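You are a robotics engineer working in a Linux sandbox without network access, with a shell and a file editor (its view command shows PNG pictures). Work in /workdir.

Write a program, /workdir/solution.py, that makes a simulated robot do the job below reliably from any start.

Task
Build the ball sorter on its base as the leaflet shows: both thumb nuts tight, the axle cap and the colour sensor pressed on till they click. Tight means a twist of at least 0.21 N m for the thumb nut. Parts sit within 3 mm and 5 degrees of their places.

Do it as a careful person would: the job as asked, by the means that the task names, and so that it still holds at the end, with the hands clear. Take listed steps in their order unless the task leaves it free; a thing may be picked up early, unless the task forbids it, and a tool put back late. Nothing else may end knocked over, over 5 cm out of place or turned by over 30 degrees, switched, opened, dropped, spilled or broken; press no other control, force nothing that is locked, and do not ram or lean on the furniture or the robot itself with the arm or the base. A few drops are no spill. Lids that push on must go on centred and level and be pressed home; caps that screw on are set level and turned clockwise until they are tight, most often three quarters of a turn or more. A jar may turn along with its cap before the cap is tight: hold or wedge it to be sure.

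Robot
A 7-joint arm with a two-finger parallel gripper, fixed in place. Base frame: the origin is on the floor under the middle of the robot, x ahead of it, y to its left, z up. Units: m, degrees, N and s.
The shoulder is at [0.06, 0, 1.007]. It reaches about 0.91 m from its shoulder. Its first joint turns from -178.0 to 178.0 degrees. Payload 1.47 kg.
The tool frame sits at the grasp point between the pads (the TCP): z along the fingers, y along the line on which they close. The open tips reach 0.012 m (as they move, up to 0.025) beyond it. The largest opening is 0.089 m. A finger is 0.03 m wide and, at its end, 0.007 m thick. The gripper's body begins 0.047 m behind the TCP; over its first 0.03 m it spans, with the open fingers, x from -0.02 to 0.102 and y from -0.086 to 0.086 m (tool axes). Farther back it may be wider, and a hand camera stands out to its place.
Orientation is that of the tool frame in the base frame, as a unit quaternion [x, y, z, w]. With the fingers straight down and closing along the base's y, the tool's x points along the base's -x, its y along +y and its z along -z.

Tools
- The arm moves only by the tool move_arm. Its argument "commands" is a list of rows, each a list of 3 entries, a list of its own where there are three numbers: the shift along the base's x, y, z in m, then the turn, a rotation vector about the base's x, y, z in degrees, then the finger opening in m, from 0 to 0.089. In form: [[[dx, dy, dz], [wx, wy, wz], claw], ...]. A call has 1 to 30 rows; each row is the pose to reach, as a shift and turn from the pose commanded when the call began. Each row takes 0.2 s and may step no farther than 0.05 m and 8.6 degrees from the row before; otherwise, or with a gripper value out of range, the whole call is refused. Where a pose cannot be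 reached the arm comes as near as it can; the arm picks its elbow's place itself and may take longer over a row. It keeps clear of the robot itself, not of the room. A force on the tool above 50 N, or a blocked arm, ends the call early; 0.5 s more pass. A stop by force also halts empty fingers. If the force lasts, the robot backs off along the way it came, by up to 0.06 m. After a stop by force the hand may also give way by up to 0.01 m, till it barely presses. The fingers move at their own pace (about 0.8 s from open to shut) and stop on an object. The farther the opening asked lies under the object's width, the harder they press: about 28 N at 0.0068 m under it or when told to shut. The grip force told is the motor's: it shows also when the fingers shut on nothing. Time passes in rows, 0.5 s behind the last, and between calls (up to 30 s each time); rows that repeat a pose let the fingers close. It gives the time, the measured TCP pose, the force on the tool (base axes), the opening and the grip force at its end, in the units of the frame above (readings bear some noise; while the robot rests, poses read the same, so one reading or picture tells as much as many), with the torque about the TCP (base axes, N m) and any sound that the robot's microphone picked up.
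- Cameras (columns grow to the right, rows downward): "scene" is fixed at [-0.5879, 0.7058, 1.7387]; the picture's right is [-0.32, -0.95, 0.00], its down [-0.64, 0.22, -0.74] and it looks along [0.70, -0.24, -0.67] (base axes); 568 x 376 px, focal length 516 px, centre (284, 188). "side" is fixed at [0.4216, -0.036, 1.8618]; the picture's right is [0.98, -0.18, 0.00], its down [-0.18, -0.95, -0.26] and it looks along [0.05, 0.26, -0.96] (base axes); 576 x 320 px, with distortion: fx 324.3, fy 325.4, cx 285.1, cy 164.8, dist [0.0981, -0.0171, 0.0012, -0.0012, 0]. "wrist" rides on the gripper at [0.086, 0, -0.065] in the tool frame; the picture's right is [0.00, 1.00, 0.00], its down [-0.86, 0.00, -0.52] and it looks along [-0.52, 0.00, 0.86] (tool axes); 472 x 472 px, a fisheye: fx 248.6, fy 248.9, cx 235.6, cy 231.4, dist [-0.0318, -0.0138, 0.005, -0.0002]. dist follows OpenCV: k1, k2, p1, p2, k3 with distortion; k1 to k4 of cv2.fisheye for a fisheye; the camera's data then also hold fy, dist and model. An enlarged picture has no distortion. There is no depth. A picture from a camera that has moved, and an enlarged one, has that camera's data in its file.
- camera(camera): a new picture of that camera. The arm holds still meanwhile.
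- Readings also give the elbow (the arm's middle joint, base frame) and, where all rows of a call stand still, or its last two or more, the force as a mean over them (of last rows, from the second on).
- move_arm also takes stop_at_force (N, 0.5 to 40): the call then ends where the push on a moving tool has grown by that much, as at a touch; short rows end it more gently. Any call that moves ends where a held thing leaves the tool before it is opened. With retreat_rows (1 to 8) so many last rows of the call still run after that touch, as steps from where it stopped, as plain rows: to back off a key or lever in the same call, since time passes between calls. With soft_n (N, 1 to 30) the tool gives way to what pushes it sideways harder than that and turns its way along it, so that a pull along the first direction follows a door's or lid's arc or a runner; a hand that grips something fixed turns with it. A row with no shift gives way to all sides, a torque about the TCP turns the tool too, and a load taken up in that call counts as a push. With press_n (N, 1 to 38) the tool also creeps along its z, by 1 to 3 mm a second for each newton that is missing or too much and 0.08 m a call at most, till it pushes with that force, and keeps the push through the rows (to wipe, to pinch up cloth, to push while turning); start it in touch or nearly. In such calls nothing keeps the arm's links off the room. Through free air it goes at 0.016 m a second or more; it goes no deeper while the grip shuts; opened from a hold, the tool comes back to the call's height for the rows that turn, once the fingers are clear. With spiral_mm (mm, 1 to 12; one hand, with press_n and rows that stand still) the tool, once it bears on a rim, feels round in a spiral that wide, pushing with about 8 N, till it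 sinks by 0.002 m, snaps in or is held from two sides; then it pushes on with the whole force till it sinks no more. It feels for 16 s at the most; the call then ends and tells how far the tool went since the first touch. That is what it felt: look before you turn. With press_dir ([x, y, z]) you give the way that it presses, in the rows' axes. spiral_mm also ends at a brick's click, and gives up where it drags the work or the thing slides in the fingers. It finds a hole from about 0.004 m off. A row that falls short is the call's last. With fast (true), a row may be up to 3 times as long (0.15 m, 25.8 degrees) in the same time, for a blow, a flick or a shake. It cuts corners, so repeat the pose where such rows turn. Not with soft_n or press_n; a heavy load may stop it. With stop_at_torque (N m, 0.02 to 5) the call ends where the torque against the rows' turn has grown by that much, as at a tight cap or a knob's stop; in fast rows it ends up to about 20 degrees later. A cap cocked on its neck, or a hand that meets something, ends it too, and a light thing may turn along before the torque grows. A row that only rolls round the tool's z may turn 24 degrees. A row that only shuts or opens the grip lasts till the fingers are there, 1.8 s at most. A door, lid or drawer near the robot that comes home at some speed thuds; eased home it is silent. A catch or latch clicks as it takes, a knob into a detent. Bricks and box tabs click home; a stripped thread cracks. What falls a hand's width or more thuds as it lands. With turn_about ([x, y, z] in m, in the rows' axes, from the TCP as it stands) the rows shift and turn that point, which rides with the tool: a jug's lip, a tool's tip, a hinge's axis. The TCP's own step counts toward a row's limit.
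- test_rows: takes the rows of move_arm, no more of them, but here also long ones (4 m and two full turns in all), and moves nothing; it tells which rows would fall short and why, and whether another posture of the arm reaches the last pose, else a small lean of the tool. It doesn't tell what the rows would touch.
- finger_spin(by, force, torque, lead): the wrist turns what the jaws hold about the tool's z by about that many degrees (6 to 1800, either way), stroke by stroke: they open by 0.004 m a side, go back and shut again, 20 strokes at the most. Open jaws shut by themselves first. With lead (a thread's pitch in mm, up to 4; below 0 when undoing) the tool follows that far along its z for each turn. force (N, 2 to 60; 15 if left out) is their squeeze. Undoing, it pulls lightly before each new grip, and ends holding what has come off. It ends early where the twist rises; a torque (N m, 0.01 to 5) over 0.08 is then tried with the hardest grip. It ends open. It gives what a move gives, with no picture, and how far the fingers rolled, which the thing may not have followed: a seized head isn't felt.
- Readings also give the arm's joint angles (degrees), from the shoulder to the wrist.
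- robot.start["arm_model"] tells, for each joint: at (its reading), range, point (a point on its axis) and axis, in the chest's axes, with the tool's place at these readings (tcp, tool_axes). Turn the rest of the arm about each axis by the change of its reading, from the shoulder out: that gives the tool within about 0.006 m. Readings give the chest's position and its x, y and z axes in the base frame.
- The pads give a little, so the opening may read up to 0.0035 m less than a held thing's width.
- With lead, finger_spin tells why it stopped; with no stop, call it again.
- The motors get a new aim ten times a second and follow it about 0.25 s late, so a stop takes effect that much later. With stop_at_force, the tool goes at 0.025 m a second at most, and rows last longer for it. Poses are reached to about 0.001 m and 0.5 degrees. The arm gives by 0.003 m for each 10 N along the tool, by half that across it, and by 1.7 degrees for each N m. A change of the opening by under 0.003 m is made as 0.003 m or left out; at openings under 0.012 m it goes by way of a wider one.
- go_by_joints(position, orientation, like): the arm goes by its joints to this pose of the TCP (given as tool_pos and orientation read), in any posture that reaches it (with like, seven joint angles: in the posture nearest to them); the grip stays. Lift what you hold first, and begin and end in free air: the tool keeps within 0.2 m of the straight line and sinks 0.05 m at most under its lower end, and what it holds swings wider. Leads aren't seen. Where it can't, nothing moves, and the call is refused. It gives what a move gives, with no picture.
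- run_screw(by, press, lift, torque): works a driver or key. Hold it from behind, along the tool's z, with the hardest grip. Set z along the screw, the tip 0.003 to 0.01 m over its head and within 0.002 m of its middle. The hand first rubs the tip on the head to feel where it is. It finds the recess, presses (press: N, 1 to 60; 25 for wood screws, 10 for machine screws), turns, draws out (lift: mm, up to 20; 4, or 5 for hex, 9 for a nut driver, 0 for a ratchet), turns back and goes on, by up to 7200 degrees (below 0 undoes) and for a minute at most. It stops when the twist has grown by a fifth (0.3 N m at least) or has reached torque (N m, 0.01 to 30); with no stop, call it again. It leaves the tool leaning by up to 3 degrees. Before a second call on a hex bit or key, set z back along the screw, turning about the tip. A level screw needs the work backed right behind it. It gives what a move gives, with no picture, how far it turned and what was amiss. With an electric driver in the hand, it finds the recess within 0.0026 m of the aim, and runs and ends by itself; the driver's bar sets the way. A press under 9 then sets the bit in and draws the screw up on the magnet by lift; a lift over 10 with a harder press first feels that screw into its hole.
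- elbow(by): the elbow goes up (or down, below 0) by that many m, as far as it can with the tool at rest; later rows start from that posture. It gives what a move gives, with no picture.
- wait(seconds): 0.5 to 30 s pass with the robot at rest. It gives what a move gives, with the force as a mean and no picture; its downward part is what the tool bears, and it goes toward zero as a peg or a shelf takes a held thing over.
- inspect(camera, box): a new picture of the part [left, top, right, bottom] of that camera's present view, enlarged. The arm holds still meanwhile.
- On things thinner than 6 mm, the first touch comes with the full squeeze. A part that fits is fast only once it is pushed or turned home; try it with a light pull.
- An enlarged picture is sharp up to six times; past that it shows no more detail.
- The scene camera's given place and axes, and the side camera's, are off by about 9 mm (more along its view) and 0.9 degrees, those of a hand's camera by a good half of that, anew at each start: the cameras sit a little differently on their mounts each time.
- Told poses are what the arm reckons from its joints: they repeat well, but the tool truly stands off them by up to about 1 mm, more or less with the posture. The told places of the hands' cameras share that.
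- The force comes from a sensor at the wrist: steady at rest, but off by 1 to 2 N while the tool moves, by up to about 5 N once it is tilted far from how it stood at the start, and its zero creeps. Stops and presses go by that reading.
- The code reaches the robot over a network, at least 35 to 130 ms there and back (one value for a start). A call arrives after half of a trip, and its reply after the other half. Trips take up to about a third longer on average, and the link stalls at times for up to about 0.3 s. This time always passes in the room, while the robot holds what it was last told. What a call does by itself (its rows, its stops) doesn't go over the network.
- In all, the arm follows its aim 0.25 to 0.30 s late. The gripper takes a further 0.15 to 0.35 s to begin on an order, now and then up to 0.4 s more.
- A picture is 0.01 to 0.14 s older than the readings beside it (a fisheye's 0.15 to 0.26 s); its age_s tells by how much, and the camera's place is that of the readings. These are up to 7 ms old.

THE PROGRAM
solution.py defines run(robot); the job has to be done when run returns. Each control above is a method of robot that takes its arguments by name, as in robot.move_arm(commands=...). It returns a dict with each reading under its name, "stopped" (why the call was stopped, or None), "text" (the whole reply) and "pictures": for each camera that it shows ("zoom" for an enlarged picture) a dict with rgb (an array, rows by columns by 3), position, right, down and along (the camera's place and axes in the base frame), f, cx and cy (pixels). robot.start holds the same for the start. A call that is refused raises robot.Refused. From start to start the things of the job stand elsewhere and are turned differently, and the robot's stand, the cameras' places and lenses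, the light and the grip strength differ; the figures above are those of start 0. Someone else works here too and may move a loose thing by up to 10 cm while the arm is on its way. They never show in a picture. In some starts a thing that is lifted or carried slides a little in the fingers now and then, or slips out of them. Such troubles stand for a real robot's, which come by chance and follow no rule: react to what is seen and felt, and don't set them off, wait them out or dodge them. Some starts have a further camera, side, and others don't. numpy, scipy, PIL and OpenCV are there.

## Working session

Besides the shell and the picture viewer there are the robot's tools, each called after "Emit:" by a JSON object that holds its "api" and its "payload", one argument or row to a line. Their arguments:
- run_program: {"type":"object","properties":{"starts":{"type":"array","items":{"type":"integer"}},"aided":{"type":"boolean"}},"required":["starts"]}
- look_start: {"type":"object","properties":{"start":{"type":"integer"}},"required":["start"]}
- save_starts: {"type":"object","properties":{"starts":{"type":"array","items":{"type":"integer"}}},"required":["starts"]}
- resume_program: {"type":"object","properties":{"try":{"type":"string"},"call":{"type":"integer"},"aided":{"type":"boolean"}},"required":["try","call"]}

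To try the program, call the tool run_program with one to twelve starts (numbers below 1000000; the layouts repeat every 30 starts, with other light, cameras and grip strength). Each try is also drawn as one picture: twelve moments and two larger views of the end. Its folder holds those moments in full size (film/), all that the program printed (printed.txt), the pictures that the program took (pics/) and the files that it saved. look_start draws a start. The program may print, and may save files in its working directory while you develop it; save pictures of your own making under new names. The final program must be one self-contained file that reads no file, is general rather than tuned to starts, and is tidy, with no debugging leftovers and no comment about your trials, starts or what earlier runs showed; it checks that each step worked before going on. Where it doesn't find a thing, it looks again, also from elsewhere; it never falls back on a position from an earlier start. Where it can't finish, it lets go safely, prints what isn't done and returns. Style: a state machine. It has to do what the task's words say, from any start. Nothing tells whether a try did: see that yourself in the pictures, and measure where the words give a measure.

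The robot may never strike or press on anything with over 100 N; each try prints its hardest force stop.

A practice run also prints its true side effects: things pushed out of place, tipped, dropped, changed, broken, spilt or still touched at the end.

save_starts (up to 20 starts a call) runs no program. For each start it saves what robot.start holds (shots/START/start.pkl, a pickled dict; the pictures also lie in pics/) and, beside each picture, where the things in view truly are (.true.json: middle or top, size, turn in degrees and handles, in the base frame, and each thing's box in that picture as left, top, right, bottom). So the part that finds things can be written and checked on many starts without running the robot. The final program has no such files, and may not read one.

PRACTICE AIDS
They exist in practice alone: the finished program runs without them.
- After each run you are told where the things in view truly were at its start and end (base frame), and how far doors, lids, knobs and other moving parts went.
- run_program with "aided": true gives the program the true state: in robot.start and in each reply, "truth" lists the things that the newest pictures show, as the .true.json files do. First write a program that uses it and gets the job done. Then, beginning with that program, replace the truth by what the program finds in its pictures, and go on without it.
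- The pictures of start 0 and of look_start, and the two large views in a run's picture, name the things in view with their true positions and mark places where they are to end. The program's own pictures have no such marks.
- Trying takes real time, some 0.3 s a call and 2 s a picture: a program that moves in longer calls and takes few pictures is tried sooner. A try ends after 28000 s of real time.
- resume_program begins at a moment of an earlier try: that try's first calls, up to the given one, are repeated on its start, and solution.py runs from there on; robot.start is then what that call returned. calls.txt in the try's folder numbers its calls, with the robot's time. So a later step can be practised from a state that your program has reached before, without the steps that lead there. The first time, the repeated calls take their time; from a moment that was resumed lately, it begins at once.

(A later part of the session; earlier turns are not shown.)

View /workdir/tmp/a.png

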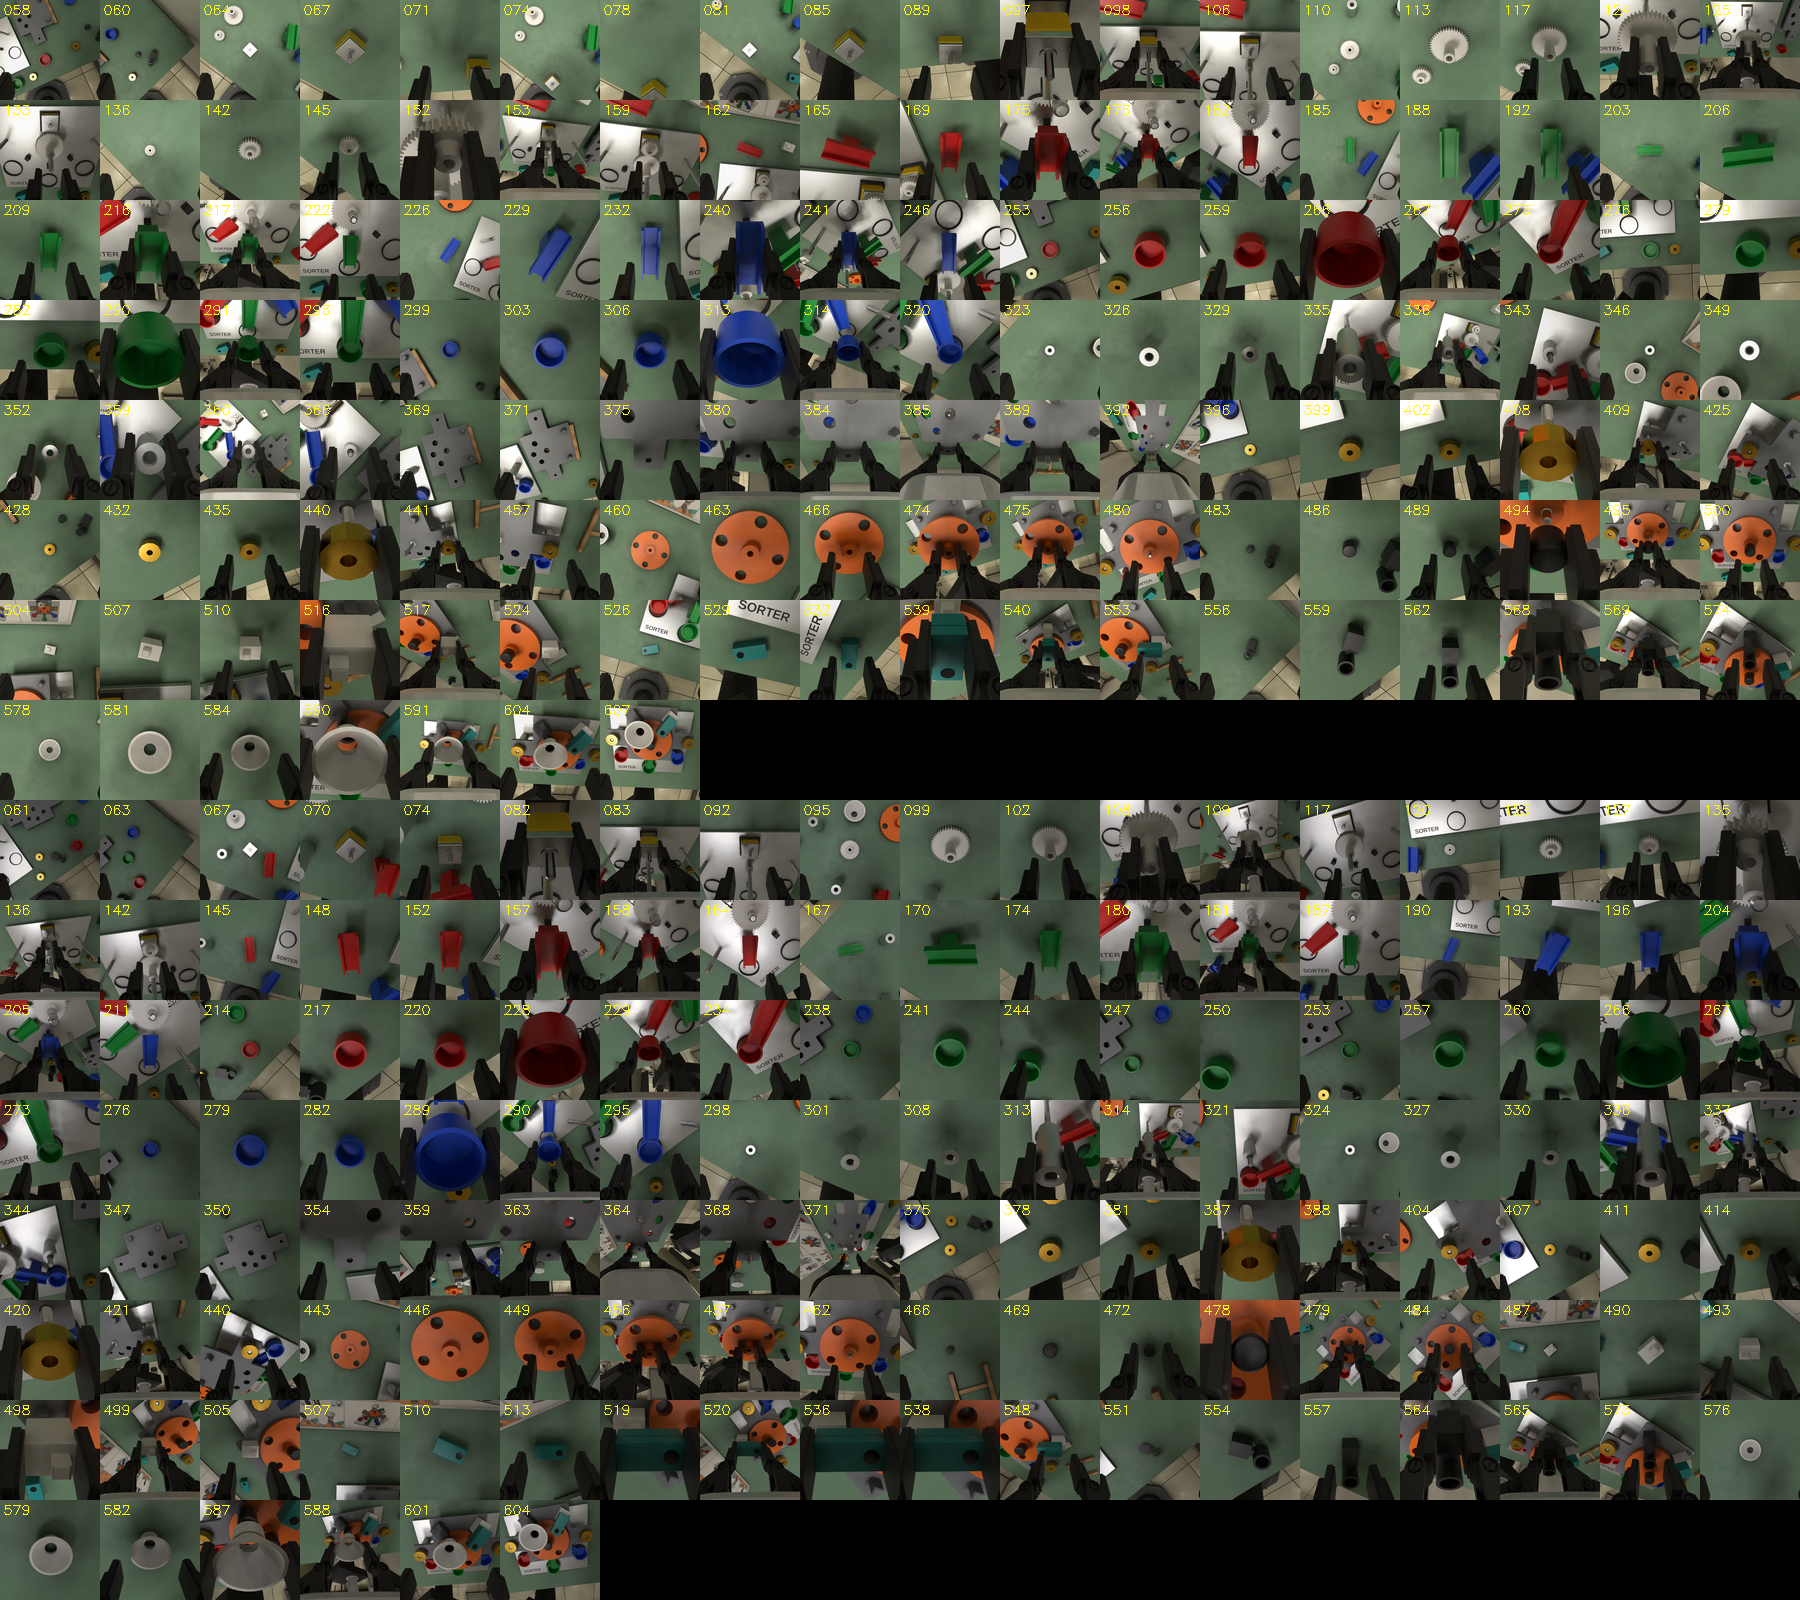

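View /workdir/tmp/b.png

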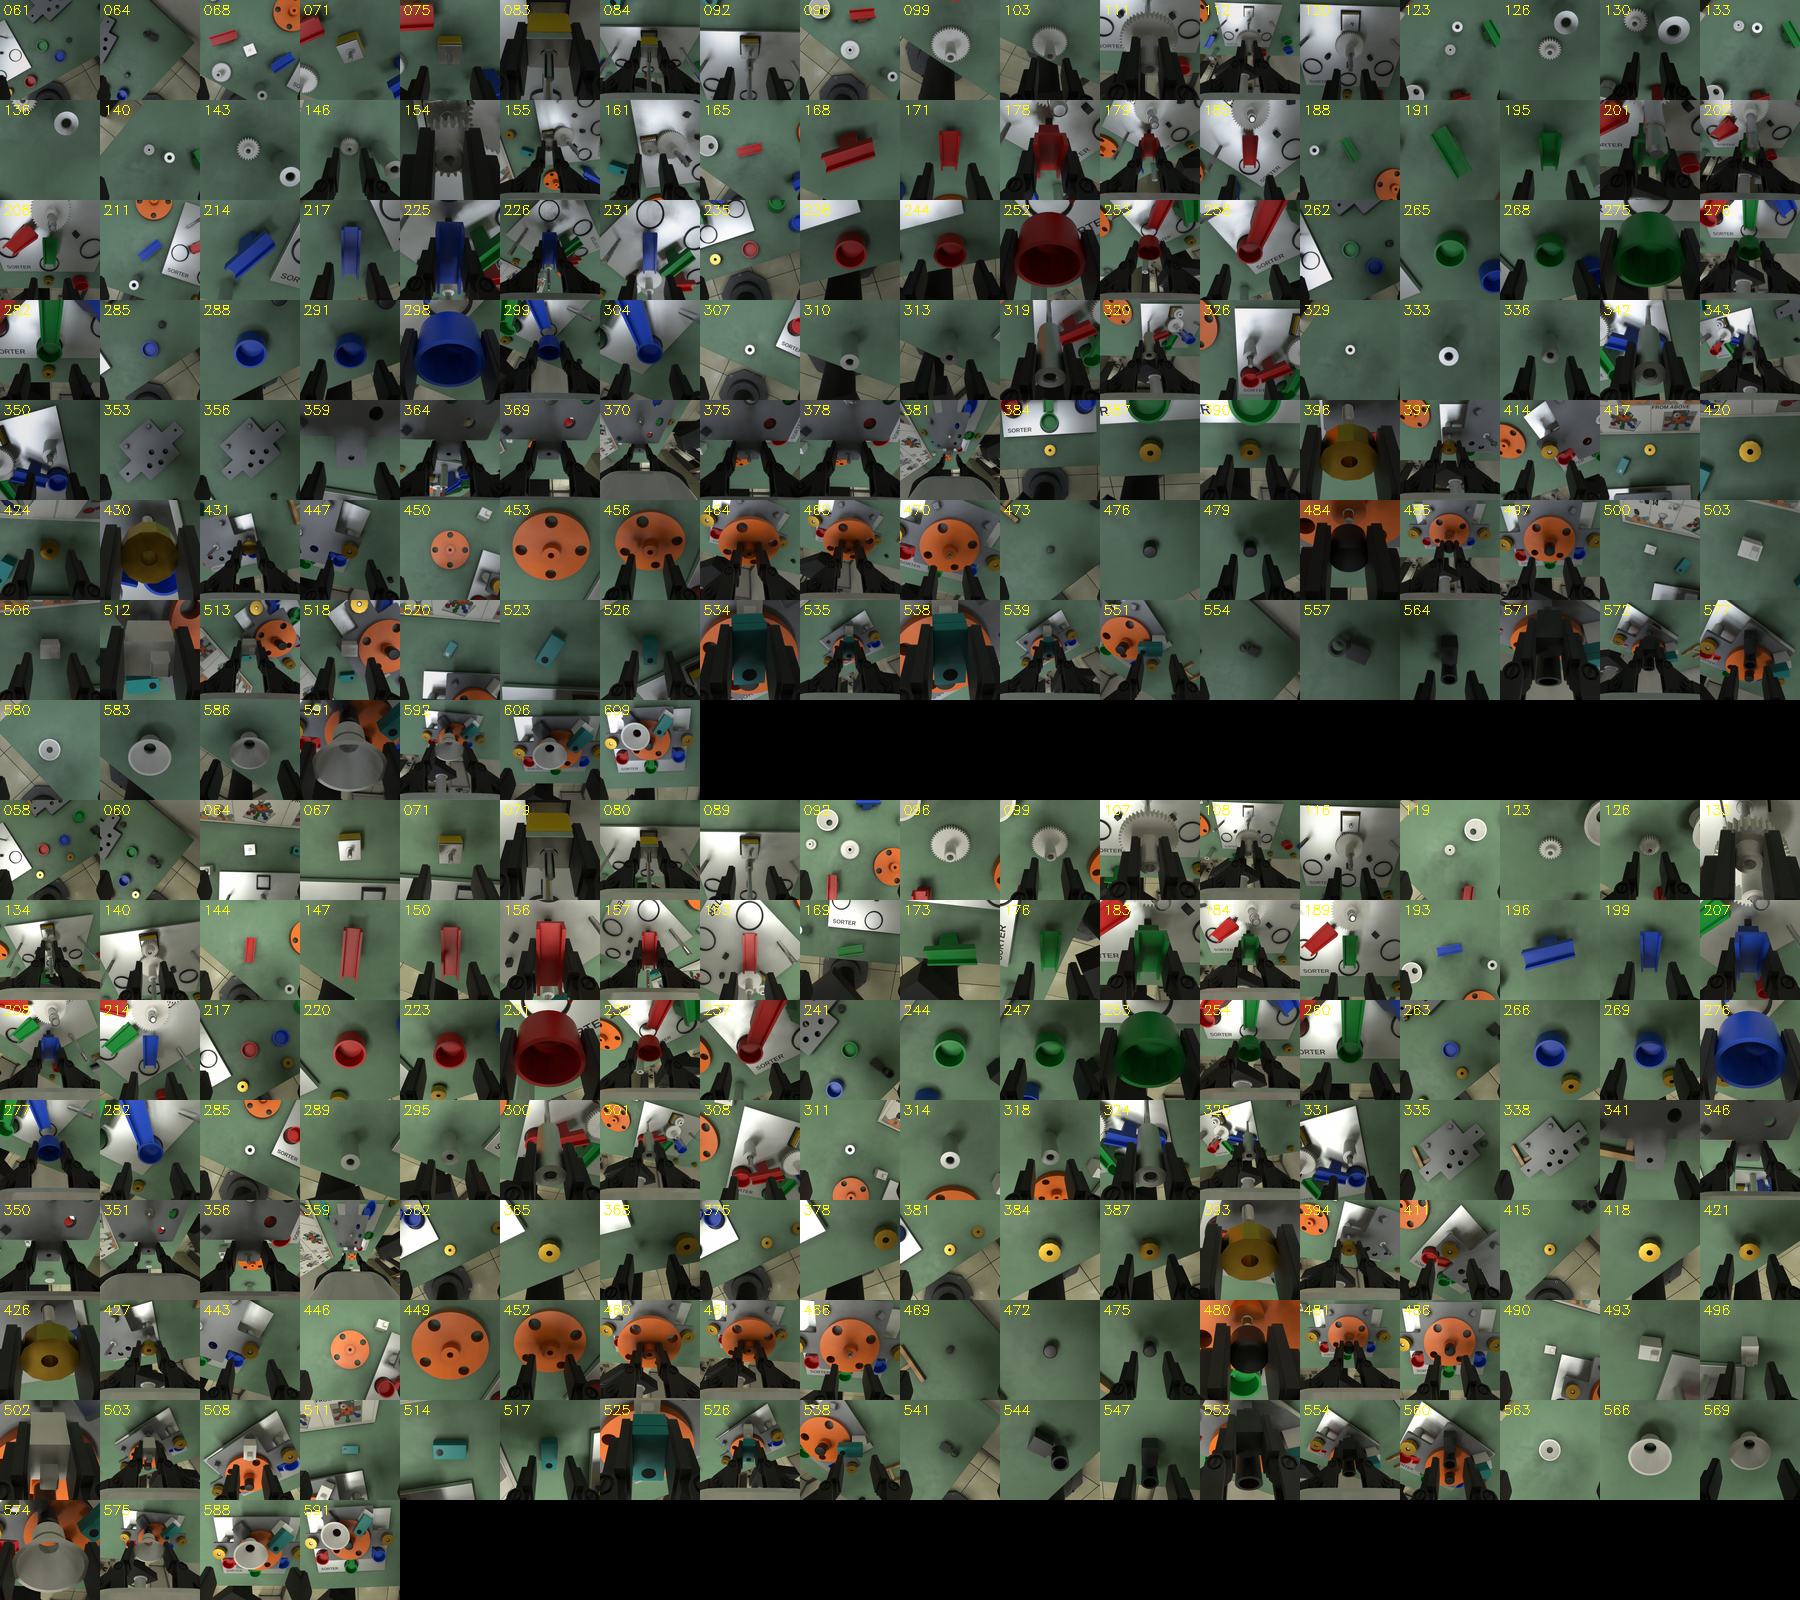

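View /workdir/tmp/c.png

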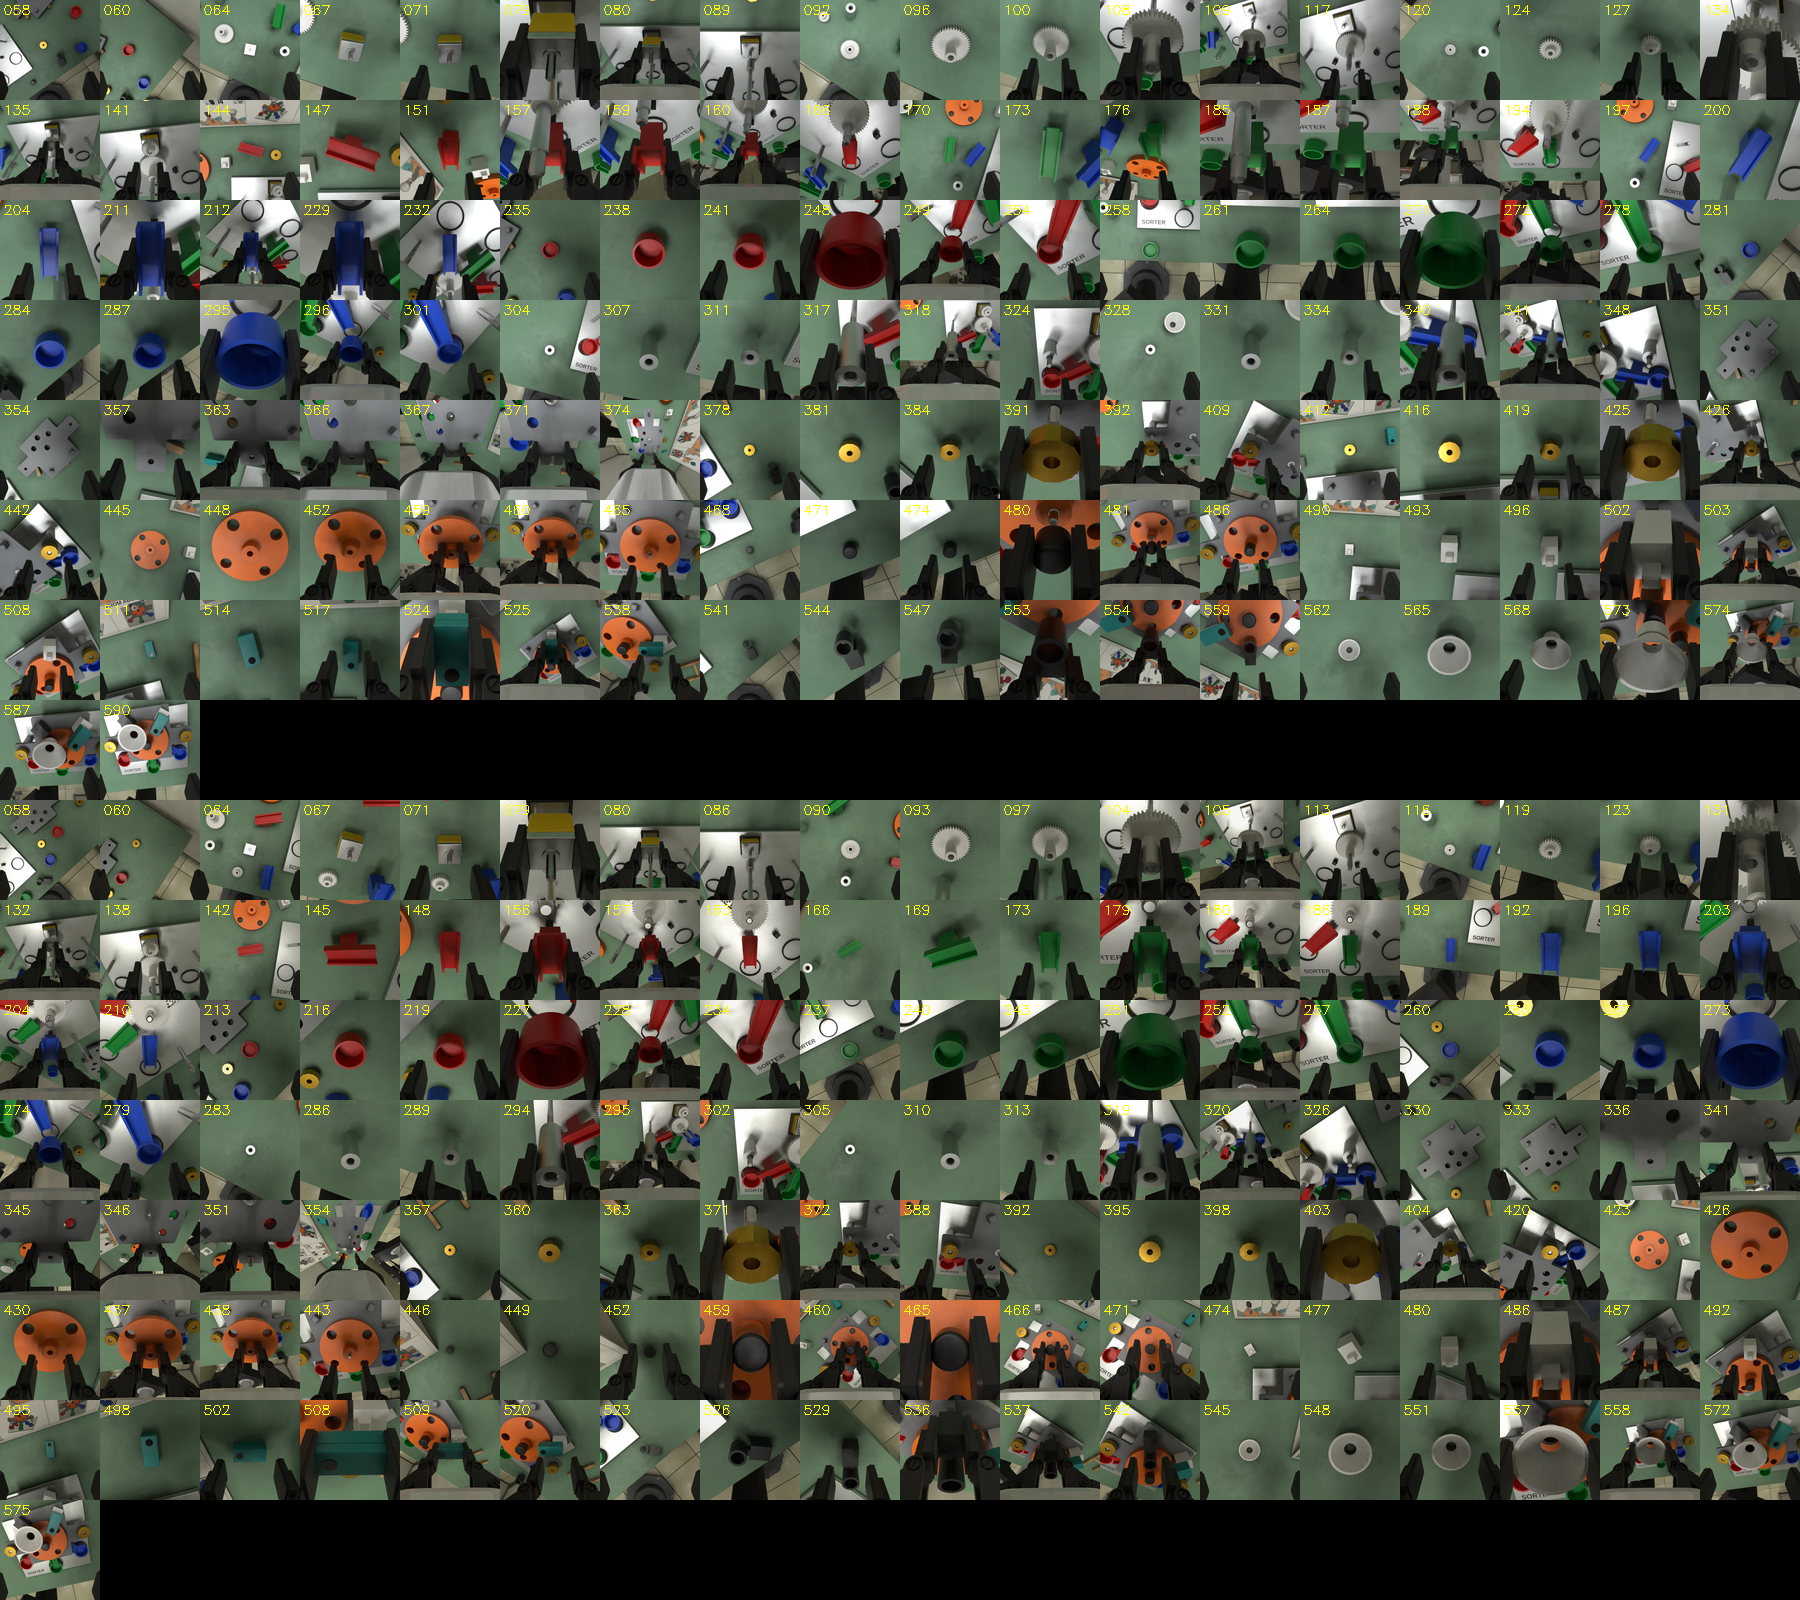

